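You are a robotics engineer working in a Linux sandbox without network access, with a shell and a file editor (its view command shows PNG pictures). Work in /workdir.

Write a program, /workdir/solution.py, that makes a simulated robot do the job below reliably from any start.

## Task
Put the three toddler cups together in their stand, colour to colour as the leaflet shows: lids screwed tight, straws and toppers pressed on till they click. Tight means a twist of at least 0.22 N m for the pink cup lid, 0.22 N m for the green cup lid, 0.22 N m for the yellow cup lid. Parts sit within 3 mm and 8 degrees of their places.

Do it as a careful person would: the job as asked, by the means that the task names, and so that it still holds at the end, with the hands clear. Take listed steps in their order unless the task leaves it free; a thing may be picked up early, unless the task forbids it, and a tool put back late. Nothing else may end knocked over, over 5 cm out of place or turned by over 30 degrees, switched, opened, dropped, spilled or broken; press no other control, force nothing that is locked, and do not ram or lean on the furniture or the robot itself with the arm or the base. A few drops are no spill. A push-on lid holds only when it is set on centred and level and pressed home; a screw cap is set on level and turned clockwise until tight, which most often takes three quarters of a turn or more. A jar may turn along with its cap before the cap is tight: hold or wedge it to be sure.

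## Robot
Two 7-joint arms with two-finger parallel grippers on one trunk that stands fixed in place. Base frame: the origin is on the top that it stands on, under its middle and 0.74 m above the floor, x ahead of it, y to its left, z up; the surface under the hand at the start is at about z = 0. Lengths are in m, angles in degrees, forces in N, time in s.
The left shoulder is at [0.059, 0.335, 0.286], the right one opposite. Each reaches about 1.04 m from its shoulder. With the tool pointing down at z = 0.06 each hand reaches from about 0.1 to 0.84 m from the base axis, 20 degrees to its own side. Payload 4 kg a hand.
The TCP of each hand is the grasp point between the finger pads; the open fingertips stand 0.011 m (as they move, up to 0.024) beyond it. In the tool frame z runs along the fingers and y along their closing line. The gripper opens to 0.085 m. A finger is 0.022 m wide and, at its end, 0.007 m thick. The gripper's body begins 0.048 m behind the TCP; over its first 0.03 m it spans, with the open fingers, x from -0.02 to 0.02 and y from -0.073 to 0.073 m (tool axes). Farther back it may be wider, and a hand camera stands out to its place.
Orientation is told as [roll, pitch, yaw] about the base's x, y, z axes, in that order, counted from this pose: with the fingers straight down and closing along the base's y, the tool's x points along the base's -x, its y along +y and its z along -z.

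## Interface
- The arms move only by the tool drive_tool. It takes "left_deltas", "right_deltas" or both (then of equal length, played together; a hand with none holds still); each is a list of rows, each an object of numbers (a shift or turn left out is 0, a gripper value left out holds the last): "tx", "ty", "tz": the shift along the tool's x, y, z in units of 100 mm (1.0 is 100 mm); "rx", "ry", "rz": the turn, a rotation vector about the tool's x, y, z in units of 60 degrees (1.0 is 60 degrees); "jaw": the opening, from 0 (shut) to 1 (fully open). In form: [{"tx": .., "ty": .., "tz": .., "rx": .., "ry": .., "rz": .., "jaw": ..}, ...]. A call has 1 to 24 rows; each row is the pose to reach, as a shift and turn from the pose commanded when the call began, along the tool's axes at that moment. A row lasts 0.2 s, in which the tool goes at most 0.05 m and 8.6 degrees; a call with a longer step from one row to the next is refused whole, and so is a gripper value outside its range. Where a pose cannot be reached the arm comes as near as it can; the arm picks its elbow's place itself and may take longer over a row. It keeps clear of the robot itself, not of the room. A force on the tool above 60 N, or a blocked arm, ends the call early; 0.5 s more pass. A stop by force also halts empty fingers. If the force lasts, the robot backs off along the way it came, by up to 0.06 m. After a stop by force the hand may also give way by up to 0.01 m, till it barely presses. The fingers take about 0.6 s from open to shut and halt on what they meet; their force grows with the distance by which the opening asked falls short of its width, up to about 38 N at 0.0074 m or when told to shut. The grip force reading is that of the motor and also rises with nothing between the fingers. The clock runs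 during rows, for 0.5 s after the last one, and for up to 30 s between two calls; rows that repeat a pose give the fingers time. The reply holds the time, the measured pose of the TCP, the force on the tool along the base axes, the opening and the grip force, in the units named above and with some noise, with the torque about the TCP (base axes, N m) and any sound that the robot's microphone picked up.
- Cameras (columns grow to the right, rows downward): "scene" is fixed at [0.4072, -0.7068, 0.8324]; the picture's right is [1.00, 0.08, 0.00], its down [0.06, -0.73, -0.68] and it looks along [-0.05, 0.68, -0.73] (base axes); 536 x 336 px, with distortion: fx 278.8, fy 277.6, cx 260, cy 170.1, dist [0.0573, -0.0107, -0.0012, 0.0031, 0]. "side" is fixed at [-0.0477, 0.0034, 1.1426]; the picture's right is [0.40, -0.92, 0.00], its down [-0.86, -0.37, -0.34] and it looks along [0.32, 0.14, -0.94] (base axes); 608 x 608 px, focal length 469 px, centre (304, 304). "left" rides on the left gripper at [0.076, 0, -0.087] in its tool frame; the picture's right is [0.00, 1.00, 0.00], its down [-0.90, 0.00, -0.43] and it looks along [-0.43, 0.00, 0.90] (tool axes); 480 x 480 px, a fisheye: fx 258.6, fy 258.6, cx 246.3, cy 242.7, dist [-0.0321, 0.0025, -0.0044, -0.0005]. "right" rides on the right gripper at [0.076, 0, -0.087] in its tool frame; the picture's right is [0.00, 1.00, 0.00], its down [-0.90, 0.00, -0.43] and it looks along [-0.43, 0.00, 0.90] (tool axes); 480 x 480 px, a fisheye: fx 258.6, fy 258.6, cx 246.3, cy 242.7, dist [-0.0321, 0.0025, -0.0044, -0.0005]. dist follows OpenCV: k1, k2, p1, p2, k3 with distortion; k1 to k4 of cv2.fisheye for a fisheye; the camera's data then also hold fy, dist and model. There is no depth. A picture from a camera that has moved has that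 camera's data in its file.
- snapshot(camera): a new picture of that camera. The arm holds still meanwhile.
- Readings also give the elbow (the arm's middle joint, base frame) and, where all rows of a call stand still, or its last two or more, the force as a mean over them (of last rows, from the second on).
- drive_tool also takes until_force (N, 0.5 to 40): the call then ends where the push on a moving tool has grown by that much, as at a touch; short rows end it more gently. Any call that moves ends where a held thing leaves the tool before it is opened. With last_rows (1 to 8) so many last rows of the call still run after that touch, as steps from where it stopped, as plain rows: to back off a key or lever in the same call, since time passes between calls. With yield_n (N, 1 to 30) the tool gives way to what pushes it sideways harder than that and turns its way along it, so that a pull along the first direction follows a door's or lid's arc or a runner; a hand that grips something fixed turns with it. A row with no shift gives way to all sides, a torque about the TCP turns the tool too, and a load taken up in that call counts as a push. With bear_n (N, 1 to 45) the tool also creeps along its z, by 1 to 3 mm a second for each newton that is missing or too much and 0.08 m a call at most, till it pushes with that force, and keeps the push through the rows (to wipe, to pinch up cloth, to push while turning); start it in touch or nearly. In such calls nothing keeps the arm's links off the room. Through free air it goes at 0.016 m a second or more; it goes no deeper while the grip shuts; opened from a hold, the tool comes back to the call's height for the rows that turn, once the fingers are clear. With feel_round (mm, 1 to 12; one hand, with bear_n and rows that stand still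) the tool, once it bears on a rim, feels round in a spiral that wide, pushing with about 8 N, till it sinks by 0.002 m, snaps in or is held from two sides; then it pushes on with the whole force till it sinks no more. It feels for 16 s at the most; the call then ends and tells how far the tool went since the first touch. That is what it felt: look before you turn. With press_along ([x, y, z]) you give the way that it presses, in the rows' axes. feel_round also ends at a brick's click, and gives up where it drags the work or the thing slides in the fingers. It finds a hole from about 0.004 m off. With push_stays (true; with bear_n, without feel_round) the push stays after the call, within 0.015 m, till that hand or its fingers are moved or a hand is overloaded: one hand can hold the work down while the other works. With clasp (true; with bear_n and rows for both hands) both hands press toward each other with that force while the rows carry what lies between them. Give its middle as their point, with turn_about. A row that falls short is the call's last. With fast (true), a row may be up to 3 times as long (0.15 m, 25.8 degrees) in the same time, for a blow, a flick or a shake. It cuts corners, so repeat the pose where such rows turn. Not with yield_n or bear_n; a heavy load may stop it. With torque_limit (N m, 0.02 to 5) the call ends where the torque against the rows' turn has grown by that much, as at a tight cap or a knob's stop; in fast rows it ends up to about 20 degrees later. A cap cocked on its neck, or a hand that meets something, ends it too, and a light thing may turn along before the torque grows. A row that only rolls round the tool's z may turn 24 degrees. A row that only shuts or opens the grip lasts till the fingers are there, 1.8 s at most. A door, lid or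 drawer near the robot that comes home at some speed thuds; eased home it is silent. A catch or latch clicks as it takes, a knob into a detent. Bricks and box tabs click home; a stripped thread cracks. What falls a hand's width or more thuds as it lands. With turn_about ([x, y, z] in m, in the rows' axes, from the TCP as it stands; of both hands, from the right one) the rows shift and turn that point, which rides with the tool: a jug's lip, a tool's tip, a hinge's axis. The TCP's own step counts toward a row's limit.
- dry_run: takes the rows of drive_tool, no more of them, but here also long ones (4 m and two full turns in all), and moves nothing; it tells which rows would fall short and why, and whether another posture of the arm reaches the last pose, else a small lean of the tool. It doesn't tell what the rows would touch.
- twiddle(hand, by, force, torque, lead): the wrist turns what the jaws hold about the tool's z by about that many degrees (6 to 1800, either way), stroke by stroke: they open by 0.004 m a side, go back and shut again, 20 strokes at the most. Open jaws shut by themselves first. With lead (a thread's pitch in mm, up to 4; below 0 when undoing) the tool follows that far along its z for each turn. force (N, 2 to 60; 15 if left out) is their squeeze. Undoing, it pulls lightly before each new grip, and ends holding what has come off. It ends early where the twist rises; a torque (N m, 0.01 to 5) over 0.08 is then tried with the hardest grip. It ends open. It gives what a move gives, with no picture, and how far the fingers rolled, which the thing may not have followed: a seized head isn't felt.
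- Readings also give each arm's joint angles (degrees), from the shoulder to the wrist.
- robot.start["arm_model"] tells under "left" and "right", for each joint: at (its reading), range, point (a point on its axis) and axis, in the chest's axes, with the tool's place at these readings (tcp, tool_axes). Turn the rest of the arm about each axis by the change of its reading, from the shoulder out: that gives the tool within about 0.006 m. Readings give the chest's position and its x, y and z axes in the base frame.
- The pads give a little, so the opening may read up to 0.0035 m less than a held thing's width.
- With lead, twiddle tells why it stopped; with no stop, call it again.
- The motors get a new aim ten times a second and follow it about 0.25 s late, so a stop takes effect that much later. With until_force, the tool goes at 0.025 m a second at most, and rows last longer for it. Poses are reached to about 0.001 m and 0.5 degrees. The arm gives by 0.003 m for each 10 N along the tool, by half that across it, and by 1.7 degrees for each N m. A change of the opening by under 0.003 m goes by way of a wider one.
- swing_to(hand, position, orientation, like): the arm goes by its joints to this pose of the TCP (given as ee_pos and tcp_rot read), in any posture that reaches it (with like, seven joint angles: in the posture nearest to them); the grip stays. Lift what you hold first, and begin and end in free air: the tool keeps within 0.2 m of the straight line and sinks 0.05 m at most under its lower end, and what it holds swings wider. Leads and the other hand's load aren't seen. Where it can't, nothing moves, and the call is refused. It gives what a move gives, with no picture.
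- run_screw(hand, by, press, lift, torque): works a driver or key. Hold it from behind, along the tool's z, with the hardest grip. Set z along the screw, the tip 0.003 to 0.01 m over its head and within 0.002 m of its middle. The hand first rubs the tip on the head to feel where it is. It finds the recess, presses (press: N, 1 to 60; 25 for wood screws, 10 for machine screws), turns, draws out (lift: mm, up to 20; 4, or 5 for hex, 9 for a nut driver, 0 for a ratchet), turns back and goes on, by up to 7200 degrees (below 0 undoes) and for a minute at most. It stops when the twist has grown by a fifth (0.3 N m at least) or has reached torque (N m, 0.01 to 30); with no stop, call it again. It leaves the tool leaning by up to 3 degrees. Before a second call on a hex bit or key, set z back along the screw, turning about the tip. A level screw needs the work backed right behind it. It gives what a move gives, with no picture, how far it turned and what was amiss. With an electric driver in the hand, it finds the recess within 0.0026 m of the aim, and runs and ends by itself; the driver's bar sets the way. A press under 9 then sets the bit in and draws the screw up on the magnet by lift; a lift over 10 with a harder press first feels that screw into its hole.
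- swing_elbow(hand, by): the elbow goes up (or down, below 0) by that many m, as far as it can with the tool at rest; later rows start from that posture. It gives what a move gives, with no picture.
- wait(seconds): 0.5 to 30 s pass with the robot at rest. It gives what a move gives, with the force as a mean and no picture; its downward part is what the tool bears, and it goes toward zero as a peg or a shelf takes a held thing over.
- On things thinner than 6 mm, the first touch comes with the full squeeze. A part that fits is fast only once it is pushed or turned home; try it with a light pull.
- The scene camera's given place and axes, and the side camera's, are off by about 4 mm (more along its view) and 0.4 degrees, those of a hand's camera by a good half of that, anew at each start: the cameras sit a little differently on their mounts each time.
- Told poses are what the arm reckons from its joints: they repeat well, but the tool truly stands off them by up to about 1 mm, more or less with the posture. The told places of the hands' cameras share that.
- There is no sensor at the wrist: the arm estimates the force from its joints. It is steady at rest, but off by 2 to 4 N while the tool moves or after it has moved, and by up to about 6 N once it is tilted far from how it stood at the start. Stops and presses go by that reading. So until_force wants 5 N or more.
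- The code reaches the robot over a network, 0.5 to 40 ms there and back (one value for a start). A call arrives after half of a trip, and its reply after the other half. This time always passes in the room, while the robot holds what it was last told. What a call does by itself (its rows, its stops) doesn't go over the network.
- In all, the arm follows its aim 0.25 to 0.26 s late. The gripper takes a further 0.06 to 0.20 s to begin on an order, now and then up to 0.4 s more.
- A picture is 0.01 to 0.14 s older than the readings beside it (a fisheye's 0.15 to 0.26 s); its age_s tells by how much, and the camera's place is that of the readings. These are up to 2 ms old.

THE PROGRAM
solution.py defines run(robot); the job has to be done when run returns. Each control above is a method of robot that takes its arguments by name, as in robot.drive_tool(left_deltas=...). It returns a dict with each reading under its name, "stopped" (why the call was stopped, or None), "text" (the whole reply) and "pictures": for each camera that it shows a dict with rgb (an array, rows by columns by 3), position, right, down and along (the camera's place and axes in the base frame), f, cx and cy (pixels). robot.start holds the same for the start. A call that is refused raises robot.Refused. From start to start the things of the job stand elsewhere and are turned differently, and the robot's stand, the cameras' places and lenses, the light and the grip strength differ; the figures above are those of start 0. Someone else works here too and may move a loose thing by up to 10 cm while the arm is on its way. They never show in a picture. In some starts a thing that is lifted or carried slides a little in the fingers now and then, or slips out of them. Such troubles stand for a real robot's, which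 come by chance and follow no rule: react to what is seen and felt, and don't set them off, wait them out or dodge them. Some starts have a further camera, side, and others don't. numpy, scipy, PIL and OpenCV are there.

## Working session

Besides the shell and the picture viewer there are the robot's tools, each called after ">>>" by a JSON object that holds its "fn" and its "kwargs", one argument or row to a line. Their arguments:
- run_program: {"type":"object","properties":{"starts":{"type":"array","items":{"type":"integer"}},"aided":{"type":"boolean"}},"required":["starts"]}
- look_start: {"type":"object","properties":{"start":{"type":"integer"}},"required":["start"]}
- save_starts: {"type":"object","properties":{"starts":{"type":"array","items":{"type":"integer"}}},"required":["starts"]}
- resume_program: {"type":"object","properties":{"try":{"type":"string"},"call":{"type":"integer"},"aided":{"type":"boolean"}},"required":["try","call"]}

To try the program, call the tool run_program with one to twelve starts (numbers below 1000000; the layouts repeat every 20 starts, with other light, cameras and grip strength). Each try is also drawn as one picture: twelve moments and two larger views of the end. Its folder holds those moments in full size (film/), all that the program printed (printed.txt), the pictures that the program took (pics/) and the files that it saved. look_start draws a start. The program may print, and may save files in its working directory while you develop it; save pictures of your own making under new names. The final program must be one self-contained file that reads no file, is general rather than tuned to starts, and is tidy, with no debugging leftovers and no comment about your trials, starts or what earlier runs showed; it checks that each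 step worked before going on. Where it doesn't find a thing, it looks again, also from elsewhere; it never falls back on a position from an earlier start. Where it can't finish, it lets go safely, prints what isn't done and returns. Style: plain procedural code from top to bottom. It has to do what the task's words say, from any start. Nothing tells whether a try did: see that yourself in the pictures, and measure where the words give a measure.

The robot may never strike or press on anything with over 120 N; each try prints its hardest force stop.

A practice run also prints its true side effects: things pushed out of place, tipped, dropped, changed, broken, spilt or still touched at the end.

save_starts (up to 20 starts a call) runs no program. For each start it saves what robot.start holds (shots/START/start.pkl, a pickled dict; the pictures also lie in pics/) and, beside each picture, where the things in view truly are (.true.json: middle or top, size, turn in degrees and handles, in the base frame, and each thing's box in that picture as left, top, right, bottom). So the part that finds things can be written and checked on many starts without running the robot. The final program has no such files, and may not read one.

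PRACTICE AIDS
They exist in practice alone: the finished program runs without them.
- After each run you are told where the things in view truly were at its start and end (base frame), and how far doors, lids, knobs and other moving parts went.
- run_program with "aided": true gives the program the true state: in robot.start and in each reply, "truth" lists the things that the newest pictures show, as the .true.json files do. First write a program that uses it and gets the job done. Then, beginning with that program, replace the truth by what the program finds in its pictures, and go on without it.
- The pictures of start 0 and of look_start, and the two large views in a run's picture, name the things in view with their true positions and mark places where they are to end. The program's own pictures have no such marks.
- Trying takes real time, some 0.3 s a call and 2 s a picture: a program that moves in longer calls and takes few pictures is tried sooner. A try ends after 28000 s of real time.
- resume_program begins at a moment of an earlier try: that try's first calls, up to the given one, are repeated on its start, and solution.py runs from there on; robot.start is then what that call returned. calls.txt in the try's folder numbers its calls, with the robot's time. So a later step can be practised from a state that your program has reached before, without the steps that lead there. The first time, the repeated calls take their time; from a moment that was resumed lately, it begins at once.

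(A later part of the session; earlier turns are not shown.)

```bash
cd /workdir && cat src/b_pictures.py src/d_room.py src/e_fit.py
```

```text
# ---------------------------------------------------------------- pictures

def ramp(value, low, high):
    return np.clip((value - low) / (high - low), 0, 1)


def white_balance(rgb):
    """Gains that make the pale surfaces of a picture neutral."""
    px = rgb[::3, ::3].reshape(-1, 3).astype(np.float32)
    top, low = px.max(1), px.min(1)
    pale = px[(low > 120) & (top < 250) & (top - low < .2 * top)]
    if len(pale) < 200:
        return np.ones(3, np.float32)
    return np.median(pale[:, 1:2] / pale, 0)


def camera_axes(picture):
    u, _, v = np.linalg.svd(np.array([picture["right"], picture["down"], picture["along"]]))
    return u @ v


def tool_pose(hand, readings=None):
    readings = readings or world["readings"]
    turned = Rotation.from_euler("xyz", readings[hand + "_tcp_rot"], degrees=True).as_matrix()
    return np.array(readings[hand + "_ee_pos"]), turned @ FINGERS_DOWN


def packed(image, kind=np.uint8):
    """An image of values about 0 to 1, stored as whole numbers to save memory."""
    return np.round(255. * image).astype(kind)


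def clear_of_hand(view, soft):
    """The pixels that show neither the hand itself nor the rim of the lens."""
    dark = (soft.max(-1) < 62) & (np.ptp(soft, axis=-1) < 28)
    labels, _ = ndimage.label(cv2.morphologyEx(dark.astype(np.uint8), cv2.MORPH_OPEN, np.ones((3, 3))))
    rim = np.unique(np.r_[labels[0], labels[-1], labels[:, 0], labels[:, -1]])
    hidden = cv2.morphologyEx(np.isin(labels, rim[rim > 0]).astype(np.uint8), cv2.MORPH_CLOSE, np.ones((9, 9)))
    tcp, axes = tool_pose(view["hand"], view["readings"])
    opening = view["readings"][view["hand"] + "_width"]
    for side in (1, -1):
        pad = np.array([(x, side * (opening / 2 + y), fingertip(opening) - z)
                        for x in (-PAD_HALF, PAD_HALF) for y in (0, .007) for z in (0, .02, .04)])
        cv2.fillConvexPoly(hidden, cv2.convexHull(np.round(project(view, tcp + pad @ axes.T)).astype(np.int32)), 1)
    hidden[norm(np.indices(hidden.shape).transpose(1, 2, 0) - view["centre"][::-1]) > view["focal"][0]] = 1
    hidden[[0, -1]] = hidden[:, [0, -1]] = 1
    return packed(1 - cv2.dilate(hidden, np.ones((5, 5))))


def make_view(hand, picture, readings):
    """A hand-camera picture with its pose, colour masks and edge directions."""
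    axes, rgb = camera_axes(picture), picture["rgb"] * world["gains"][hand]
    view = {"hand": hand, "picture": picture, "readings": readings, "rgb": packed(rgb / 255, np.int16),
            "told": (readings[hand + "_ee_pos"] + world["lever"][hand] @ axes, axes), "dist": picture["dist"],
            "focal": np.array([picture["f"], picture["fy"]]), "centre": np.array([picture["cx"], picture["cy"]])}
    remount(view, world["mount"][hand])
    soft = cv2.GaussianBlur(rgb, (0, 0), .7)
    view["clear"] = clear_of_hand(view, soft)

    r, g, b = np.moveaxis(soft, -1, 0) / (soft.max(-1) + 25)
    view["pale"] = packed(ramp(np.ptp([r, g, b], axis=0), .3, .15) * ramp(soft.max(-1), 70, 100))
    glare = ramp(picture["rgb"][..., 0].astype(np.float32), 235, 252) * ramp(g - b, .42, .32)
    r = np.where(glare > 0, np.maximum(r, g + glare * (g - b)), r)
    pink = ramp(np.minimum(r - g, r - g - 1.6 * (g - b)), .06, .14)
    yellow = ramp(g - b - 1.75 * (r - g), -.01, .08) * ramp(r - g, -.03, 0) * ramp(g - b, .14, .22)
    green = ramp(np.minimum(g - r, 1.5 * (g - b)), .04, .12)
    wood = ramp(r - g, .04, .08) * ramp(g - b, .07, .12) * (1 - yellow) * (1 - pink)
    view.update(pink=packed(pink), green=packed(green), yellow=packed(yellow), wood=packed(wood))

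    log = np.log(soft + 30)
    gx, gy = cv2.Sobel(log, -1, 1, 0) / 8, cv2.Sobel(log, -1, 0, 1) / 8
    strength = (gx * gx + gy * gy).sum(-1) + .016 ** 2
    edges = np.dstack([(gx * gx - gy * gy).sum(-1), 2 * (gx * gy).sum(-1)])
    edges *= ((view["clear"] > 0) / strength)[..., None]
    view["edges"] = packed(edges, np.int16)
    view["soft edges"] = packed(1.3 * cv2.GaussianBlur(edges, (0, 0), 1.3), np.int16)
    return view


def remount(view, error):
    """Corrects the told camera pose by its mounting error (shift, turn; camera axes)."""
    position, axes = view["told"]
    view["eye"] = position + error[:3] @ axes
    view["axes"] = Rotation.from_rotvec(error[3:]).as_matrix() @ axes


def project(view, points):
    c = ((points - view["eye"]) @ view["axes"].T).astype(np.float32)
    radius = np.hypot(c[..., 0], c[..., 1]) + 1e-9
    theta = np.arctan2(radius, c[..., 2])
    t2, k = theta * theta, view["dist"]
    scale = theta * (1 + t2 * (k[0] + t2 * (k[1] + t2 * (k[2] + t2 * k[3])))) / radius
    scale = np.where(theta > 1.2, 1e5, scale)
    return c[..., :2] * scale[..., None] * view["focal"] + view["centre"]


def sample(image, pixels):
    flat = pixels.reshape(-1, 2).astype(np.float32)
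    padded = np.resize(flat, (-(-len(flat) // 512), 512, 2))
    values = cv2.remap(image, padded, None, cv2.INTER_LINEAR) / np.float32(1 if image.dtype.kind == "f" else 255)
    return values.reshape(-1, *image.shape[2:])[:len(flat)].reshape(pixels.shape[:-1] + image.shape[2:])


def behind_leaflet(eye, points):
    if "leaflet" not in world:
        return np.zeros(points.shape[:-1], bool)
    foot = at_height(world["leaflet"], 0)
    near, far = (eye - foot) @ LEAFLET_FACE, (points - foot) @ LEAFLET_FACE
    crossing = eye - foot + (near / (near - far + 1e-9))[..., None] * (points - eye)
    return (near * far < 0) & (np.abs(crossing[..., 1]) < LEAFLET_HALF) & (crossing[..., 2] < LEAFLET_TOP)


def merged(views, image_of, grid):
    """What the views show at the points of a grid, as a mean that favours cameras straight above."""
    total, weight = np.zeros(grid.shape[:2], np.float32), np.full(grid.shape[:2], 1e-4, np.float32)
    for view in views:
        image = image_of(view)
        for rows in np.array_split(np.arange(len(grid)), 8):
            points = grid[rows]
            pixels = project(view, points)
            w = sample(view["clear"], pixels) * unit(view["eye"] - points)[..., 2] ** 6
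            w *= ~behind_leaflet(view["eye"], points)
            total[rows] += w * sample(image, pixels)
            weight[rows] += w
    return total / weight


def peaks(score, size, count):
    """Indices of the highest local maxima."""
    found = np.argwhere(score == ndimage.maximum_filter(score, size))
    return found[np.argsort(-score[tuple(found.T)])[:count]]


# ---------------------------------------------------------------- the room
# A tray is known by the x and y of its middle and by its heading.

def match_table(wood, middle, angle, boxes, reach):
    """Where near a point a turned pattern of boxes (x from, to, y from, to, weight) fits the wood best."""
    cell = .002
    steps = np.arange(-np.abs(boxes)[:, :4].max() - reach - .01, np.abs(boxes)[:, :4].max() + reach + .01, cell)
    grid = in_base(np.r_[middle, angle], level_grid(steps, steps, 0))
    sums = cv2.integral(2 * sample(wood, (grid[..., 1::-1] + 1) / cell).astype(np.float64) - 1)
    i = np.flatnonzero(np.abs(steps) <= reach)
    score = 0
    for *box, weight in boxes:
        a, b, c, d = (i + k for k in np.round(np.array(box) / cell).astype(int))
        score = score + weight * (sums[np.ix_(b, d)] - sums[np.ix_(a, d)] - sums[np.ix_(b, c)] + sums[np.ix_(a, c)])
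    a, b = np.unravel_index(score.argmax(), score.shape)
    return score.max(), np.r_[grid[i[a], i[b], :2] - cell / 2, angle]


def find_room(views):
    """The table's far right corner, the rack, the tray and the leaflet's foot."""
    steps = np.arange(-1, 1, .002, np.float32)
    wood = merged(views, lambda view: view["wood"], level_grid(steps, steps, .002))
    edges = [(-.5, 0, 0, .05, 1), (-.5, 0, -.05, 0, -1), (-.1, 0, 0, .3, 1), (0, .04, 0, .3, -1),
             (-.44, -.14, .08, .31, -.2), (-.44, -.14, .81, 1.04, -.2)]
    corner = match_table(wood, (.62, -.52), 0, edges, .25)[1][:2]
    x, y = TRAY_HALF
    rim = [(-x, x, -y, y, -2), (-x - .015, x + .015, -y - .015, y + .015, 1)]
    trays = [max((match_table(wood, corner + offset, angle, rim, .08) for angle in range(-16, 17)),
                 key=lambda fit: fit[0])[1] for offset in ([-.29, .195], [-.29, .926])]
    front = [(-.02, 0, -.2, .2, 1), (0, .012, -.2, .2, -1)]
    foot = corner + [-.2, .56]
    foot[0] = match_table(wood, foot, 0, front, .04)[1][0]
    world.update(corner=corner, trays=trays, leaflet=foot)
# ---------------------------------------------------------------- fitting a part to pictures
# A pose is a pair: the middle of the part's foot, and its axis from foot to top.

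def length_of(kind):
    return max(z for z, _ in PROFILES[kind])


def middle_of(kind, pose):
    return pose[0] + pose[1] * length_of(kind) / 2


def radius_at(kind, heights):
    """The outer radius of a part at these heights along its axis; negative beyond its ends."""
    z, r = np.array(PROFILES[kind], float).T
    top = np.argmax(z) + 1
    return np.interp(heights, z[1:top] + np.arange(top - 1) * 1e-7, r[1:top], left=-1, right=-1)


def outline(kind, pose, view, above=-1.):
    """A part's visible edges: points, outward normals in the picture, and which bound its shape."""
    foot, axis = pose
    z, r = np.array(PROFILES[kind], float).T
    normals = unit(np.c_[np.diff(z), -np.diff(r)])
    height = (view["eye"] - foot) @ axis
    offset = view["eye"] - foot - height * axis + 1e-6 * across(axis)[0]
    frame = np.array([unit(offset), np.cross(axis, unit(offset)), axis])
    spacing = max(.0025, r.max() / 7)
    rows = []
    for k, (nr, nz) in enumerate(normals):
        reach = (nr * r[k] - nz * (height - z[k])) / norm(offset)
        if nr > abs(reach):
            c = reach / nr
            count = int(np.ceil(np.hypot(z[k + 1] - z[k], r[k + 1] - r[k]) / spacing))
            for s in np.sqrt(1 - c * c) * np.array([1, -1]):
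                for t in (np.arange(count) + .5) / count:
                    rt, zt = r[k] + t * (r[k + 1] - r[k]), z[k] + t * (z[k + 1] - z[k])
                    rows.append([rt * c, rt * s, zt, -nz * c, -nz * s, nr, nr * c, nr * s, nz, 1])
        br, bz = normals[k - 1]
        if k and br * nz - bz * nr > 0:
            count = max(14, int(2 * np.pi * r[k] / spacing))
            for a in np.arange(count) * 2 * np.pi / count:
                c, s = np.cos(a), np.sin(a)
                faces = [n[0] * (norm(offset) * c - r[k]) + n[1] * (height - z[k]) > 0
                         for n in normals[k - 1:k + 1]]
                if faces[0] != faces[1] or (faces[0] and br * nr + bz * nz < .8):
                    rows.append([r[k] * c, r[k] * s, z[k], -s, c, 0,
                                 (br + nr) * c, (br + nr) * s, bz + nz, faces[0] != faces[1]])
    rows = np.array(rows)
    rays = unit([norm(offset), 0, height] - rows[:, :3])
    steps = np.arange(.002, .1, .002)
    blocked = []
    for way in (1, -1):
        line = rows[:, None, :3] + way * steps[:, None] * rays[:, None]
        blocked.append((norm(line[..., :2]) < radius_at(kind, line[..., 2]) - .0005).any(1))
    shown = ~blocked[0] & (rows[:, 2] >= above)
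    points = foot + rows[shown, :3] @ frame
    here, along, out = (project(view, points + .001 * d @ frame)
                        for d in (np.zeros(3), rows[shown, 3:6], rows[shown, 6:9]))
    normal = unit(along - here)[:, ::-1] * [1, -1]
    normal *= np.where(np.sum(normal * (out - here), 1) < 0, -1, 1)[:, None]
    return points, normal, (rows[shown, 9] > 0) & ~blocked[1][shown]


def shifted(points, pivot, twists):
    """Points moved by each twist (a shift, and a turn in radians about the pivot)."""
    turns = Rotation.from_rotvec(twists[:, 3:]).as_matrix()
    return (points - pivot) @ turns.transpose(0, 2, 1) + (pivot + twists[:, :3])[:, None]


def shifted_pose(pose, pivot, twist):
    foot, tip = shifted(np.array([pose[0], pose[0] + pose[1]]), pivot, twist[None])[0]
    return foot, unit(tip - foot)


def freedoms(shifts, turns=()):
    """The ways a pose may be off, each as a twist of its likely size."""
    return np.array([[*s, 0, 0, 0] for s in shifts] + [[0, 0, 0, *np.radians(t)] for t in turns], float)


def edge_match(view, pixels, normal, image="edges"):
    """How clearly the picture has an edge across the normal at each pixel (-1 to 1)."""
    double = np.c_[normal[:, 0] ** 2 - normal[:, 1] ** 2, 2 * normal[:, 0] * normal[:, 1]]
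    return (sample(view[image], pixels) * double).sum(-1)


def match(kind, colour, pose, views, twists, pivot, width=1.5, above=-1.):
    """How well the pictures show the part at each twist of this pose (about 0 to 1)."""
    total, weight = np.zeros(len(twists)), 0
    for view in views:
        points, normal, bounds = outline(kind, pose, view, above)
        seen = sample(view["clear"], project(view, points)) > .5 if len(points) else []
        if np.sum(seen) < 8:
            continue
        pixels = project(view, shifted(points[seen], pivot, twists))
        normal, bounds = normal[seen], bounds[seen]
        edges = edge_match(view, pixels, normal, "edges" if width < 2 else "soft edges")
        score = edges.mean(1)
        if kind == "seal":   # both its tube and its head have to be there, and to be pale
            tube = (points[seen] - pose[0]) @ pose[1] < .079
            if 20 < tube.sum() < len(tube) - 8:
                halves = np.array([edges[:, tube].mean(1), edges[:, ~tube].mean(1)])
                score = (halves.mean(0) + halves.min(0)) / 2
            for half, low, high in ((tube, .3, .8), (~tube, .2, .62)) if colour else ():
                if half.sum() > 8:
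                    inside = pixels[:, half] - width * normal[half]
                    score = score * ramp(sample(view[colour], inside).mean(1), low, high)
        elif colour and bounds.any():
            step = normal[bounds] * width
            inside, outside = (sample(view[colour], pixels[:, bounds] + way * step) for way in (-1, 1))
            score = .4 * score + .6 * (inside - outside).mean(1)
        total, weight = total + seen.mean() * score, weight + seen.mean()
    return total / max(weight, .5)


def evidence(kind, pose, rival, view):
    """By how much each edge point speaks for a pose, of those that a rival pose puts elsewhere."""
    points, normal, _ = outline(kind, pose, view)
    middle = middle_of(kind, pose)
    twists = np.outer([0, 1], np.r_[middle_of(kind, rival) - middle, np.cross(pose[1], rival[1])])
    pixels = project(view, shifted(points, middle, twists))
    apart = (np.abs(((pixels[1] - pixels[0]) * normal).sum(-1)) > 2.5) & (sample(view["clear"], pixels) > .5).all(0)
    return np.subtract(*edge_match(view, pixels, normal))[apart]


def search(kind, colour, pose, views, ways, rounds=5, tries=200, above=-1.):
    """The best matching pose near a guess, by ever closer random tries; and its match."""
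    pivot = middle_of(kind, pose)
    mean, spread, score = np.zeros(len(ways)), np.eye(len(ways)), 0
    for k in range(rounds):
        steps = rng.multivariate_normal(np.zeros(len(ways)), spread, tries)
        steps[0] = 0
        twist = mean @ ways
        scores = match(kind, colour, shifted_pose(pose, pivot, twist), views, steps @ ways,
                       pivot + twist[:3], 3 if k < rounds - 3 else 1.5, above)
        ranks = np.argsort(.004 * ((mean + steps) ** 2).sum(1) - scores)
        elite = steps[ranks[:tries // 12]] - steps[ranks[0]]
        mean, score = mean + steps[ranks[0]], scores[ranks[0]]
        spread = .7 * elite.T @ elite / len(elite) + .1 * spread
    return shifted_pose(pose, pivot, mean @ ways), score


def nearest_edges(view, pixels, normal, reach):
    """How far along each normal the picture's edge lies, and how clear it is (0 to 1)."""
    offsets = np.arange(-reach - 1, reach + 1.01, .5)
    line = pixels[:, None] + offsets[:, None] * normal[:, None]
    rgb = 255 * sample(view["rgb"], line)
    slope = ndimage.gaussian_filter1d(norm(rgb[:, 2:] - rgb[:, :-2]), 1, axis=1)
    crest = (slope[:, 1:-1] >= slope[:, :-2]) & (slope[:, 1:-1] > slope[:, 2:])
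    k = (slope[:, 1:-1] * crest * np.exp(-(offsets[2:-2] / reach) ** 2)).argmax(1)
    rows = np.arange(len(k))
    before, top, after = (slope[rows, k + i] for i in range(3))
    offset = offsets[2 + k] + .25 * np.clip((after - before) / (2 * top - before - after + 1e-6), -2, 2)
    return offset, crest[rows, k] * ramp(top, 2, 12) * (sample(view["clear"], pixels) > .9)


def polish(kind, pose, views, ways, prior=None, above=-1.):
    """The pose fitted to the pictures' edges, and the share of its outline that lies on them."""
    start = prior or pose
    pivot = middle_of(kind, start)
    twist = np.r_[middle_of(kind, pose) - pivot, np.cross(start[1], pose[1])]
    x, share = np.r_[np.linalg.lstsq(ways.T, twist, rcond=None)[0], 0], 0
    for reach in (2.5, 2, 1.5, 1.5):
        twist = x[:-1] @ ways
        pose = shifted_pose(start, pivot, twist)
        slopes, offsets, weights = [], [], []
        for view in views:
            points, normal, bounds = outline(kind, pose, view, above)
            if len(points) < 8:
                continue
            pixels = project(view, points)
            moved = project(view, shifted(points, pivot + twist[:3], ways * .1))
            offset, weight = nearest_edges(view, pixels, normal, reach)
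            seen = sample(view["clear"], pixels) > .9
            slopes.append(np.c_[10 * ((moved - pixels) * normal).sum(-1).T, .5 * bounds][seen])
            offsets.append((offset - .5 * x[-1] * bounds)[seen])
            weights.append(weight[seen])
        if sum(map(len, weights)) < 12:
            return pose, 0
        slope, offset, weight = (np.concatenate(a) for a in (slopes, offsets, weights))
        step = np.zeros(len(x))
        for _ in range(6):
            miss = offset - slope @ step
            w = weight / (1 + (miss / (.3 * reach)) ** 2) ** 2
            step = np.linalg.solve(slope.T * w @ slope + np.eye(len(x)), slope.T * w @ offset - x)
        x, share = x + step, np.mean(weight * (np.abs(miss) < .8))
    return shifted_pose(start, pivot, x[:-1] @ ways), share


def close_fit(kind, colour, pose, views, ways, above=-1.):
    """The exact pose near a good guess, and its match."""
    found, score = search(kind, colour, pose, views, ways, above=above)
    if kind == "boot":   # its colour spills onto the wood around it
        found = search(kind, None, found, views, ways, above=above)[0]
    return polish(kind, found, views, ways, pose, above)[0], score
```

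```bash
cd /workdir && cat dev/wrap.py dev/fake.py dev/load.py dev/build.py dev/sub.py; cat dev/moves.py
```

```text
# ======================================================= DEV WRAPPER
import pickle, time, traceback, re, copy, base64, zlib, builtins
DBG = {"n": CALL0, "truth": {}, "calls": [], "log": None, "brief": []}
np.set_printoptions(precision=4, suppress=True, linewidth=200)
def _say(*a):
    if DBG["log"] is None: DBG["log"] = open("log.txt", "w")
    builtins.print(f"[{DBG['n']} {world['readings']['time_s']:.0f}s]", *a, file=DBG["log"], flush=True)
def print(*a):
    _say("PRINT", *a); builtins.print(f"[{DBG['n']} {world['readings']['time_s']:.0f}s]", " ".join(map(str, a))[:110])
_command = command
def command(name, **a):
    DBG["n"] += 1
    robot = world["robot"]; box = {}
    class Spy:
        Refused = robot.Refused
        def __getattr__(self, k):
            def f(**kw):
                try: box["r"] = getattr(robot, k)(**kw)
                except robot.Refused as e:
                    _say("REFUSED", k, str(e)[:200]); DBG["n"] -= REFUSED_UNCOUNTED; raise
                return box["r"]
            return f
    world["robot"] = Spy()
    try: return _command(name, **a)
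    finally:
        world["robot"] = robot
        r = box.get("r")
        if r:
            slim = {k: v for k, v in r.items() if k not in ("pictures",)}
            DBG["calls"].append((DBG["n"], name, a, slim))
            if name == "snapshot" and "rgb" in r["pictures"][a["camera"]]:
                with open(f"pic_{DBG['n']:04d}.pkl", "wb") as f:
                    pickle.dump((a["camera"], r["pictures"][a["camera"]], {k: v for k, v in world["readings"].items() if k != "pictures"}, r.get("truth")), f)
            if r.get("truth"): DBG["truth"] = r["truth"]
            heard = re.findall(r"heard[^\n]*", r["text"])
            h = a.get("hand") or ("left" if "left_deltas" in a else "right")
            opts = {k: v for k, v in a.items() if k in ("bear_n", "feel_round", "until_force", "torque_limit")}
            if r.get("stopped") or heard or "feel_round" in a:
                _say("  cmd", name, h, opts, "stopped:", r.get("stopped"), heard, "pos", r.get(h + "_ee_pos"), "F", r.get(h + "_ft_force"), r["text"][-400:].replace("\n", " ") if "feel_round" in a else "")
def _truth(part, pose):
    if pose is None: return ""
    names = {"boot": "boot", "cup": "toddler", "seal": "seal", "lid": "lid", "straw": "drinking", "topper": "topper"}
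    m = middle_of(part["kind"], pose)
    T = [t for t in DBG["truth"] if names[part["kind"]] in t["name"] and norm(np.array(t["centre"]) - m) < .04]
    if not T: return "no truth"
    t = min(T, key=lambda t: norm(np.array(t["centre"]) - m))
    return f"err {np.round((m - t['centre']) * 1000, 1)} tilt {angle_between(pose[1], UP):.1f}/{t['tilt']}"
def _wrap(name, before=None, after=None):
    f = globals()[name]
    def g(*a, **k):
        if before: before(*a, **k)
        t0 = time.process_time(); r = f(*a, **k)
        if after: DBG["cpu"] = time.process_time() - t0; after(r, *a, **k)
        return r
    globals()[name] = g
def _nm(p): return p["colour"] + " " + p["kind"]
def _dump(tag):
    w = {k: v for k, v in world.items() if k != "robot"}
    w["readings"] = {k: v for k, v in w["readings"].items() if k != "pictures"}
    pickle.dump(w, open(f"world_{DBG['n']:04d}_{tag}.pkl", "wb"))
_scores = [0]
_wrap("close_fit", after=lambda r, *a, **k: _scores.append(r[1]))
_wrap("fit", before=lambda p: (_dump("fit"), _say("=== FIT", _nm(p), "try", p["tries"], None if p["pose"] is None else (middle_of(p["kind"], p["pose"]), p["pose"][1]))))
_wrap("screw_on", before=lambda p: (_dump("screw"), _say("--- SCREW", _nm(p))))
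_wrap("put_in_stand", before=lambda p, s: _dump("put"))
_wrap("relay", before=lambda p: _say("--- RELAY", _nm(p)))
_wrap("inspect", before=lambda p: _say("--- INSPECT", _nm(p), p.get("score")), after=lambda r, p: _say("inspected", p.get("score"), p["pose"] and middle_of(p["kind"], p["pose"]), _truth(p, p["pose"])))
_wrap("set_aside", before=lambda p: _say("--- SET ASIDE", _nm(p)))
_wrap("survey", before=lambda: _say("--- SURVEY"))
_wrap("take_stock", after=lambda r, v: _say("stock", f"cpu {DBG['cpu']:.0f}", world["stand"], " ".join(f"{p['colour'][0]}{p['kind']}:" + ("MISSING" if p["pose"] is None else f"{p.get('score', 0):.2f}t{angle_between(p['pose'][1], UP):.0f}") for p in loose_parts())))
_wrap("calibrate", after=lambda r, h, v: _say("calibrate", h, world["mount"][h] * 1000, world["stand"]))
def _plan(r, p, *a, **k):
    if r: _say("plan", r["hand"], f"cost {r['cost']:.0f} lean {np.degrees(np.arctan2(r['grip']['in hand'][1][0], -r['grip']['in hand'][1][2])):.0f} w {r['grip']['width']} open {r['pick']['opening']:.3f}/{r['put']['opening']:.3f} cpu {DBG['cpu']:.1f}")
    else: _say("plan NONE", f"cpu {DBG['cpu']:.1f}")
_wrap("plan_carry", after=_plan)
_wrap("route", after=lambda r, h, g, m, *a: (r is None or len(r) > 1 or DBG["cpu"] > 3) and _say("route", h, m, a[1] and "LOW", r and len(r), f"cpu {DBG['cpu']:.1f}"))
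_wrap("measure", after=lambda r, p, v: _say("measure", len(v), f"score {p.get('score', 1):.2f}", middle_of(p["kind"], p["pose"]), _truth(p, p["pose"])))
_wrap("refresh", after=lambda r, v, pt: r and _say("GONE", [(_nm(p), p["pose"] and middle_of(p["kind"], p["pose"])) for p in r]))
_wrap("measure_in_hand", before=lambda p, v: DBG.update(was=p["in hand"]), after=lambda r, p, v: _say("in hand", f"w {opening_of(p['holder']):.4f}", "CHANGED" if DBG["was"] is not p["in hand"] else "", np.round(1000 * (p["in hand"][0] - DBG["was"][0]), 1), f"{angle_between(p['in hand'][1], DBG['was'][1]):.1f}", _truth(p, held_pose(p))))
_wrap("measure_stack", after=lambda r, p, v: _say("stack", _nm(p), r, f"score {_scores[-1]:.2f}", p["pose"][0], "off ring", np.round(1000 * (p["pose"][0] - ring_place(p["colour"], 0))[:2], 1), _truth(p, p["pose"])))
_wrap("measure_seat", after=lambda r, p, v: _say("seat", r, seat_of(p)[0], _truth(beneath(p), beneath(p)["pose"]) if beneath(p) else ""))
_wrap("lid_offset", after=lambda r, p, v: _say("lid offset", f"{r[0]:.4f} tilt {r[1]:.1f}", _truth(p, (at_height(p["pose"][0], r[0]), UP))))
_wrap("measure_stand", after=lambda r, v: _say("stand", r, world["stand"]))
_wrap("insert", after=lambda r, p, *a: _say("insert", r, "foot", held_pose(p)[0], "F", world["readings"][p["holder"] + "_ft_force"]))
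_wrap("set_opening", after=lambda r, h, o: o == 0 and _say("gripped", h, opening_of(h), world["readings"][h + "_grip_force"], "F", world["readings"][h + "_ft_force"]))
_wrap("plan_screwing", after=lambda r, l: _say("screw plan", r["hand"], f"cost {r['cost']:.0f} cpu {DBG['cpu']:.0f}", r["over"]["joints"].round(), r["beside"]["joints"].round()))
_wrap("tighten", after=lambda r, h: _say("tighten", r))
_wrap("roll", after=lambda r, h, d, s, **k: (k or s == 1) and _say("roll", h, round(d), k, "z", r[h + "_ee_pos"][2], "T", r[h + "_torque"][2], r[other(h) + "_torque"][2], "F", r[h + "_ft_force"], "j", np.round(r[h + "_joint angles"]).astype(int)))
_run = run
def run(robot):
    try:
        if STATE:
            def restore(start):
                w = pickle.loads(zlib.decompress(base64.b64decode(STATE))); w.pop("readings")
                fresh = world["parts"]
                for p, q in zip(fresh, w.pop("parts")):
                    p.update(q)
                    if not p["done"]: p.update({"tries": 0, "failed with": []})
                world.update(w); world["current"] = None
            globals()["get_bearings"] = restore
        _run(robot)
    except BaseException:
        builtins.print(traceback.format_exc()[-900:]); _say(traceback.format_exc())
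    finally:
        _dump("end"); _say("END", f"cpu {time.process_time():.0f}")
        pickle.dump(DBG["calls"], open("calls.pkl", "wb"))
"""kinematic fake: python3 dev/fake.py layout..."""
import sys,os,pickle,time,glob,builtins
src="\n\n\n".join(open(f).read().strip("\n") for f in sorted(glob.glob('/workdir/src/*.py')))+"\n"
PATCH='''
import pickle
class Fake:
    class Refused(Exception): pass
    def __init__(s,W):
        s.W=W; s.t=0; s.j={h:parked(h)[2] for h in HANDS}; s.w={h:.085 for h in HANDS}; s.held={h:None for h in HANDS}; s.tq={h:0. for h in HANDS}
        s.true={(p["kind"],p["colour"]):p["pose"] for p in W["parts"]}; s.start=s.reply(); s.worst=(1,None); s.sw=0
    def reply(s,stopped=None,text=""):
        r={"time_s":s.t,"stopped":stopped,"text":text}
        for h in HANDS:
            tcp,ax=forward(h,s.j[h])[2:]
            r.update({h+"_ee_pos":tcp,h+"_tcp_rot":Rotation.from_matrix(ax@FINGERS_DOWN).as_euler("xyz",degrees=True),h+"_joint angles":s.j[h],h+"_width":s.w[h],h+"_grip_force":0,h+"_ft_force":[0,0,0],h+"_torque":[0,0,s.tq[h]]})
        return r
    def wait(s,seconds): s.t+=seconds; return s.reply()
    def snapshot(s,camera): return {**s.reply(),"pictures":{camera:{}}}
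    def swing_to(s,hand,position,orientation,like):
        dt=np.abs(s.j[hand]-like).max()/19+.6; s.t+=dt; s.sw+=dt; s.j[hand]=np.array(like); s.follow(hand); return s.reply()
    def follow(s,h):
        if s.held[h]:
            k,(f,a)=s.held[h]; tcp,ax=forward(h,s.j[h])[2:]; s.true[k]=(tcp+ax@f,ax@a)
    def setpose(s,h,tcp,ax):
        q=postures(h,tcp,ax,elbows=s.j[h][2]*SIDE[h]+np.array([0,-3,3,-8,8,-20,20]))
        c=np.nan_to_num(travel(q,s.j[h])+np.where(np.minimum(q-JOINT_LOW,JOINT_HIGH-q).min(-1)<0,1e3,0),nan=1e4); k=c.argmin()
        if c[k]>60: _say("!!! IK JUMP",h,c[k],s.j[h].round(),q[k].round())
        if c[k]<1e3: s.j[h]=q[k]
        s.follow(h)
    def drive_tool(s,**a):
        h="left" if "left_deltas" in a else "right"; rows=a[h+"_deltas"]; tcp,ax=forward(h,s.j[h])[2:]; prev=np.zeros(6); text=""
        assert 1<=len(rows)<=24
        s.t+=.5
        for r in rows:
            d=np.array([r.get(k,0) for k in ("tx","ty","tz","rx","ry","rz")])*[.1,.1,.1,60,60,60]; e=d-prev; prev=d
            if norm(e[:3])>.05 or norm(e[3:])>(24 if norm(e[:5])<1e-9 else 8.6): raise s.Refused("long row")
            s.t+=max(.2,norm(e[:3])/.025 if "until_force" in a else 0)
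            s.setpose(h,tcp+ax@d[:3],ax@Rotation.from_rotvec(d[3:],degrees=True).as_matrix())
            if s.held[h] and s.held[other(h)] and d[5]: s.tq[h]+=.12*e[5]; s.tq[other(h)]-=.12*e[5]
            if "bear_n" in a and s.held[h] and d[5]:
                t,x=forward(h,s.j[h])[2:]; s.setpose(h,t-UP*.006*d[5]/620,x)
            if s.held[h] and "until_force" in a:
                (k,c),f=s.held[h][0],s.true[s.held[h][0]][0]; z=LID_SET_ON if k=="lid" else SEATED[k]
                if norm((f-ring_place(c,0))[:2])<.01 and f[2]<=z and (ax@e[:3])[2]<0:
                    t,x=forward(h,s.j[h])[2:]; s.setpose(h,t+UP*(z-f[2]),x); return s.reply("changed by as much as was asked","heard: snap"*(k in CLICKING))
            if "jaw" in r:
                s.t+=.8; w=r["jaw"]*.085; t,x=forward(h,s.j[h])[2:]
                if w>s.w[h]: s.held[h]=None; s.tq={h:0. for h in HANDS}
                elif w==0:
                    for key,(f,axis) in s.true.items():
                        P=t+np.array([(u,0,fingertip(.03 if key[0] in ("seal","straw","topper") else .055)-v) for u in np.linspace(-.011,.011,12) for v in np.linspace(0.0005,.02,12)])@x.T-f
                        hh=P@axis; rr=norm(P-hh[:,None]*axis); R=radius_at(key[0],hh); ww=2*np.sqrt(np.where(R>rr,R*R-rr*rr,0)).max()
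                        if ww>w: w=ww; s.held[h]=(key,((f-t)@x,axis@x))
                s.w[h]=w
        return s.reply()
def look(hand): command("wait",seconds=.5); command("snapshot",camera=hand); return {}
def refresh(v,p): return []
def measure(p,v): p["pose"]=world["fake"].true[p["kind"],p["colour"]]; p["score"]=1; return 1
def measure_in_hand(p,v): return 1
def measure_stand(v): return True
def measure_stack(p,v): return True
def measure_seat(p,v): return True
def lid_offset(l,v): return (.101 if l["turned"] else .107),0
def blanked(v,p): return v
def find_parts(v,missing,near=None):
    for p in missing: p["pose"]=world["fake"].true[p["kind"],p["colour"]]
def take_stock(v):
    for p in loose_parts(): p["pose"]=world["fake"].true[p["kind"],p["colour"]]
def get_bearings(start):
    W=world["fake"].W
    world.update({k:W[k] for k in ("stand","corner","trays","leaflet")})
    for p,q in zip(world["parts"],W["parts"]): p["pose"]=q["pose"]
'''
for s in map(int,sys.argv[1:]):
    os.makedirs(f'/workdir/v/fake{s}',exist_ok=True); os.chdir(f'/workdir/v/fake{s}')
    for f in glob.glob('*'): os.remove(f)
    G={}; exec(compile(src+PATCH+"\nSTATE=''\nCALL0=0\nREFUSED_UNCOUNTED=0\n"+open('/workdir/dev/wrap.py').read(),'sol','exec'),G)
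    W=pickle.load(open(f'/workdir/v/world{s}.pkl','rb'))
    G['world'].update(W)
    for p in W['parts']:
        if p['pose'][1][2]<-.9 or (s==6 and p['kind']=='straw'): p['pose']=G['resting'](p['kind'],G['middle_of'](p['kind'],p['pose']),0)
    G['world'].clear(); R=G['Fake'](W); G['world']['fake']=R; t0=time.time()
    print('--- layout',s,flush=True); G['_dump']=lambda tag: pickle.dump({k:v for k,v in G['world'].items() if k not in('robot','fake')},open(f"world_{G['DBG']['n']:04d}_{tag}.pkl",'wb'))
    G['run'](R); print(f'    sim {R.t:.0f}s swing {R.sw:.0f}s calls {G["DBG"]["n"]} cpu {time.time()-t0:.0f}s',flush=True)
import sys,glob,pickle,time; sys.path.insert(0,'/workdir/dev')
for f in sorted(glob.glob('/workdir/src/*.py')): exec(compile(open(f).read(),f,'exec'))
from mont import mont
from data import survey
np.set_printoptions(precision=4,suppress=True,linewidth=170)
def load_views(s):
    d=survey(s); world.clear(); world['mount']={h:np.zeros(6) for h in HANDS}
    world['gains']={h:np.median([white_balance(p['rgb']) for p in d['pics'] if p['hand']==h and p['tag']=='survey'],0).astype(np.float32) for h in HANDS}
    V=[]; world['lever']={h:np.array([0,-.031,-.1112]) for h in HANDS}
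    for p in d['pics']:
        h=p['hand']
        if h+'_ee_pos' not in p['read']:
            M=np.array([[0,1,0],[-.90267,0,-.43034],[-.43034,0,.90267]]); A=camera_axes(p)
            p['read']={h+'_ee_pos':p['position']-world['lever'][h]@A,h+'_tcp_rot':Rotation.from_matrix(A.T@M@FINGERS_DOWN).as_euler('xyz',degrees=True),h+'_width':.085}
        v=make_view(p['hand'],p,p['read']); v['tag']=p['tag']; v['read']=p['read']; V.append(v)
    return d,V
def u8(x): return np.clip(x,0,255).astype(np.uint8)
def rect(v,o,ex,ey,w,h,res,gain=1,step=None):
    a,b=np.meshgrid(np.arange(int(w/res)+1)*res-w/2,np.arange(int(h/res)+1)*res-h/2)
    X=np.array(o,float)+a[...,None]*np.array(ex)+b[...,None]*np.array(ey)
    im=u8(cv2.remap(v['rgb'].astype(np.float32),project(v,X).astype(np.float32),None,cv2.INTER_CUBIC)*gain).copy()
    if step:
        o2=im.copy()
        for k in range(-int(w/2/step),int(w/2/step)+1):
            x=int(round((k*step+w/2)/res)); cv2.line(o2,(x,0),(x,im.shape[0]),(0,0,255) if k else (255,0,0),1); cv2.putText(im,str(int(round(k*step*1000))),(x+2,12),0,0.35,(255,0,0))
        for k in range(-int(h/2/step),int(h/2/step)+1):
            y=int(round((k*step+h/2)/res)); cv2.line(o2,(0,y),(im.shape[1],y),(0,0,255) if k else (255,0,0),1); cv2.putText(im,str(int(round(-k*step*1000))),(2,y-2),0,0.35,(255,0,0))
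        im=cv2.addWeighted(im,0.7,o2,0.3,0)
    return im
def calibrated(s):
    d,V=load_views(s); world['stand']=find_stand([v for v in V if v['tag']=='survey'])
    for h in HANDS:
        R=[v for v in V if v['hand']==h]
        if any(v['tag']=='calib' for v in R): calibrate(h,R)
    return d,V
def cloud(V):
    sift=cv2.SIFT_create(contrastThreshold=.015); F=[sift.detectAndCompute(cv2.resize(u8(v['rgb']),None,fx=2,fy=2),u8(cv2.resize(v['clear'],None,fx=2,fy=2))) for v in V]; out=[]
    def rays(v,px):
        n=(px-v['centre'])/v['focal']; rd=norm(n); t=rd.copy(); k=v['dist']
        for _ in range(8): t=rd/(1+t**2*(k[0]+t**2*(k[1]+t**2*(k[2]+t**2*k[3]))))
        return np.c_[n/rd[:,None]*np.sin(t)[:,None],np.cos(t)]@v['axes']
    for i in range(len(V)):
        for j in range(i):
            if not .05<norm(V[i]['eye']-V[j]['eye'])<.3: continue
            M=[m for m,n in cv2.BFMatcher().knnMatch(F[i][1],F[j][1],k=2) if m.distance<.7*n.distance]
            if not M: continue
            a=rays(V[i],np.array([F[i][0][m.queryIdx].pt for m in M])/2-.25); b=rays(V[j],np.array([F[j][0][m.trainIdx].pt for m in M])/2-.25)
            w=V[j]['eye']-V[i]['eye']; n=np.cross(a,b); t=np.sum(np.cross(w,b)*n,1)/np.sum(n*n,1); ok=(np.abs(unit(n)@w)<.0015)&(t>0)&(norm(n)>.15)
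            out.append((V[i]['eye']+a*t[:,None])[ok])
    return np.concatenate(out)
def overlay(v,items,size=None,n=260,gain=1,c=None):
    kind,pose=items[0][:2]; c=middle_of(kind,pose) if c is None else c; uv=project(v,c); half=(size or max(length_of(kind),.06)*1.35)/2/norm(c-v['eye'])*v['focal'][0]; k=n/2/half
    M=np.array([[k,0,n/2-k*uv[0]],[0,k,n/2-k*uv[1]]]); im=u8(cv2.warpAffine(v['rgb'].astype(np.float32)*gain,M,(n,n),flags=cv2.INTER_CUBIC)).copy()
    for it in items:
        p,nm,b=outline(it[0],it[1],v,*it[2:])
        for q,bb in zip(project(v,p),b):
            x,y=M@[*q,1]
            if abs(x)<1e4 and abs(y)<1e4: cv2.circle(im,(int(round(x*16)),int(round(y*16))),12,(0,0,255) if bb else (255,0,0),-1,cv2.LINE_AA,4)
    return im
def kind_of(name):
    for k,n in (('boot','boot'),('cup','toddler'),('seal','seal'),('lid','lid'),('straw','drinking'),('topper','topper')):
        if n in name: break
    else: return None,None
    c=[c for c in COLOURS if c in name]+[{'r':'pink','f':'green','c':'yellow'}.get(name[0])]
    return k,c[0]
def loadpic(f,h='right'):
    P=pickle.load(open(f,'rb')); world.setdefault('mount',{h:np.zeros(6) for h in HANDS}); world['gains']={h:white_balance(P['rgb']).astype(np.float32)}; return make_view(P,h)
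import re,os
def wfile(run,n):
    fs=sorted(glob.glob(f'{run}/world_*.pkl')); ok=[f for f in fs if int(re.search(r'world_(\d+)',f).group(1))<=n]
    return (ok or fs)[-1 if ok else 0]
def setworld(run,n):
    world.clear(); world.update(pickle.load(open(wfile(run,n),'rb')))
def pic(run,n,w=True):
    if w: setworld(run,n)
    h,P,r,T=pickle.load(open(f'{run}/pic_{n:04d}.pkl','rb')); v=make_view(h,P,r); v['truth']=T; v['n']=n; world['readings']=r
    return v
def picnums(run): return sorted(int(f[-8:-4]) for f in glob.glob(f'{run}/pic_*.pkl'))
def truth_of(v,kind,near):
    T=[t for t in v['truth'] or [] if kind_of(t['name'])[0]==kind]
    t=min(T,key=lambda t:norm(np.array(t['centre'])-near),default=None)
    return t if t and norm(np.array(t['centre'])-near)<.04 else None
def sheet(ims,out,cols,labels=None):
    ims=[i.copy() for i in ims]; h=max(i.shape[0] for i in ims); w=max(i.shape[1] for i in ims); S=np.zeros((h*-(-len(ims)//cols),w*cols,3),np.uint8)
    for k,i in enumerate(ims):
        if labels: cv2.putText(i,str(labels[k]),(3,14),0,.45,(0,0,0),3); cv2.putText(i,str(labels[k]),(3,14),0,.45,(255,255,0),1)
        S[k//cols*h:k//cols*h+i.shape[0],k%cols*w:k%cols*w+i.shape[1]]=i
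    cv2.imwrite(out,S[...,::-1])
def survey_of(name):
    """views, truth"""
    if isinstance(name,int):
        d,V=load_views(name); V=[v for v in V if v['tag']=='survey']; world['stand']=find_stand(V); find_room(V); T=d['truth']
    else:
        first=int(re.search(r'world_(\d+)',sorted(glob.glob(name+'/world_*'))[0]).group(1))
        N=[n for n in picnums(name) if n<=first]; V=[pic(name,n) for n in N]; T={}
        for v in V:
            for t in v['truth'] or []: T[t['name'],round(t['centre'][0],2),round(t['centre'][1],2)]=t
        T=list(T.values()); V=V[:12]
    world['parts']=[dict(kind=k,colour=c,pose=None,seated=False,holder=None) for k in STEPS for c in COLOURS]
    return V,T
"""build.py [final | debug [world.pkl]]"""
import sys,glob,base64,zlib,re
src="\n\n\n".join(open(f).read().strip("\n") for f in sorted(glob.glob('/workdir/src/*.py')))+"\n"
if sys.argv[1]=='debug':
    state,n='',0
    if len(sys.argv)>2:
        state=base64.b64encode(zlib.compress(open(sys.argv[2],'rb').read())).decode(); n=int(re.search(r'world_(\d+)',sys.argv[2]).group(1)); print('resume at call',n)
    src+=f"\nSTATE={state!r}\nCALL0={n}\nREFUSED_UNCOUNTED=0\n"+open('/workdir/dev/wrap.py').read()
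open('/workdir/solution.py','w').write(src); compile(src,'solution.py','exec'); print(len(src.splitlines()),'lines')
def sub(f,a,b):
    s=open(f).read(); assert s.count(a)==1,(f,a[:80],s.count(a)); open(f,'w').write(s.replace(a,b))
def cut(f,a,b,new):
    s=open(f).read(); assert s.count(a)==1,(f,a,s.count(a)); i=s.index(a); j=s.index(b,i+1) if b else len(s); open(f,'w').write(s[:i]+new+s[j:])
"""moves.py RUN FROM TO [q]: calls and what truly moved"""
import sys,pickle,numpy as np
np.set_printoptions(precision=3,suppress=True,linewidth=200)
run=sys.argv[1]; a,b=int(sys.argv[2]),int(sys.argv[3]); quiet=len(sys.argv)>4
C=pickle.load(open(run+'/calls.pkl','rb')); last={}
for n,name,args,r in C:
    ch=[]; seen={}
    for t in r.get('truth') or []:
        k=t['name']; seen[k]=seen.get(k,0)+1; k=(k,seen[k]); c=np.array(t['centre'])
        if k in last and np.linalg.norm(c-last[k])>.0025: ch.append(f"{k[0][:14]}{k[1]} {last[k]}->{c} t{t.get('tilt')}")
        last[k]=c
    if a<=n<=b and name not in('wait','snapshot') and (not quiet or len(ch)>1):
        h=args.get('hand') or ('left' if 'left_deltas' in args else 'right')
        print(n,name[:5],h,r.get('time_s'),np.array(r.get(h+'_ee_pos',[0])),np.round(r.get(h+'_joint angles',[0])).astype(int),'; '.join(ch[:1 if quiet else 3]),len(ch))
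```

```bash
cd /workdir && grep -l "pop" runs/01[6-9]*/log.txt; for r in runs/019_start216 runs/019_start219; do grep -n -B12 -A6 "'heard: pop\|pop" $r/log.txt | cut -c1-260; echo ------; done
```

```text
runs/018_start10/log.txt
runs/018_start11/log.txt
runs/018_start14/log.txt
runs/018_start17/log.txt
runs/019_start201/log.txt
runs/019_start208/log.txt
runs/019_start213/log.txt
runs/019_start216/log.txt
runs/019_start219/log.txt
562-[1270 1909s] route left 0.02 False 3 cpu 0.3
563-[1275 1919s] in hand w 0.0271  [0. 0. 0.] 0.0 err [-1.  -0.7 -1.8] tilt 0.3/1
564-[1275 1919s] stand False [  0.3242   0.1001 278.1087]
565-[1275 1919s] stack green lid True score 0.79 [0.3217 0.0994 0.101 ] off ring [-2.5 -0.8] err [-0.3 -0.6 -1. ] tilt 0.0/0
566-[1275 1919s] seat True [0.3219 0.0999 0.167 ] err [-0.1 -0.1 -0.2] tilt 0.0/0
567-[1275 1919s] route left 0.02 False 2 cpu 0.1
568-[1279 1923s] in hand w 0.0271  [0. 0. 0.] 0.0 err [-0.3 -0.7 -2.3] tilt 0.4/1
569-[1279 1923s] stand False [  0.3242   0.1001 278.1087]
570-[1279 1923s] stack green lid True score 0.79 [0.3217 0.0994 0.101 ] off ring [-2.6 -0.8] err [-0.3 -0.6 -1. ] tilt 0.0/0
571-[1279 1923s] seat True [0.3219 0.0999 0.167 ] err [-0.1 -0.1 -0.2] tilt 0.0/0
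572-[1287 1934s]   cmd drive_tool left {'until_force': 7} stopped: stopped in row 23 (left hand): the force on the tool changed by as much as was asked; the commanded pose now lies on the row's line, as far along as the tool got ['heard: snap'] pos [0.3304, 0.
573-[1287 1934s] insert True foot [0.3218 0.0988 0.1664] F [-2.3, -0.5, 3.6]
574:[1288 1935s]   cmd drive_tool left {} stopped: None ['heard: pop'] pos [0.3308, 0.1077, 0.2069] F [-2.3, -0.6, 1.8] 
575-[1290 1937s] route left 0.02 False 3 cpu 0.2
576-[1295 1944s] stack green topper True score 0.91 [0.3223 0.0998 0.167 ] off ring [-2.  -0.4] err [-0.7 -1.2 -1. ] tilt 0.0/0
577-[1295 1944s] route left 0.02 False 2 cpu 0.2
578-[1297 1949s] PRINT All three cups are together.
579-[1297 1949s] END cpu 166
------
403-[1089 1731s] route right 0.02 False 2 cpu 0.1
404-[1093 1736s] in hand w 0.0272  [0. 0. 0.] 0.0 no truth
405-[1093 1736s] stand False [  0.2795  -0.0808 273.8208]
406-[1093 1736s] stack yellow lid True score 0.65 [ 0.2845 -0.1814  0.101 ] off ring [-1.6 -0.8] no truth
407-[1093 1736s] seat True [ 0.2848 -0.1814  0.167 ] no truth
408-[1093 1736s] route right 0.02 False 2 cpu 0.1
409-[1097 1740s] in hand w 0.0272  [0. 0. 0.] 0.0 no truth
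410-[1097 1740s] stand True [  0.2795  -0.0806 273.7244]
411-[1097 1740s] stack yellow lid True score 0.65 [ 0.2845 -0.1813  0.101 ] off ring [-1.5 -1. ] no truth
412-[1097 1740s] seat True [ 0.2848 -0.1814  0.167 ] no truth
413-[1105 1751s]   cmd drive_tool right {'until_force': 7} stopped: stopped in row 22 (right hand): the force on the tool changed by as much as was asked; the commanded pose now lies on the row's line, as far along as the tool got ['heard: snap'] pos [0.2849, 
414-[1105 1751s] insert True foot [ 0.2847 -0.1811  0.1665] F [0.2, -1.1, 2.4]
415:[1106 1753s]   cmd drive_tool right {} stopped: None ['heard: pop'] pos [0.2857, -0.1823, 0.2071] F [0.4, 0.4, 1.4] 
416-[1108 1755s] route right 0.02 False 2 cpu 0.1
417-[1112 1759s] stack yellow topper True score 0.87 [ 0.2855 -0.1816  0.167 ] off ring [-0.5 -1.3] no truth
418-[1112 1759s] route right 0.02 False 2 cpu 0.1
419-[1114 1763s] PRINT Not done: green cup, green seal, green lid, green straw, green topper
420-[1114 1763s] END cpu 281
------
```

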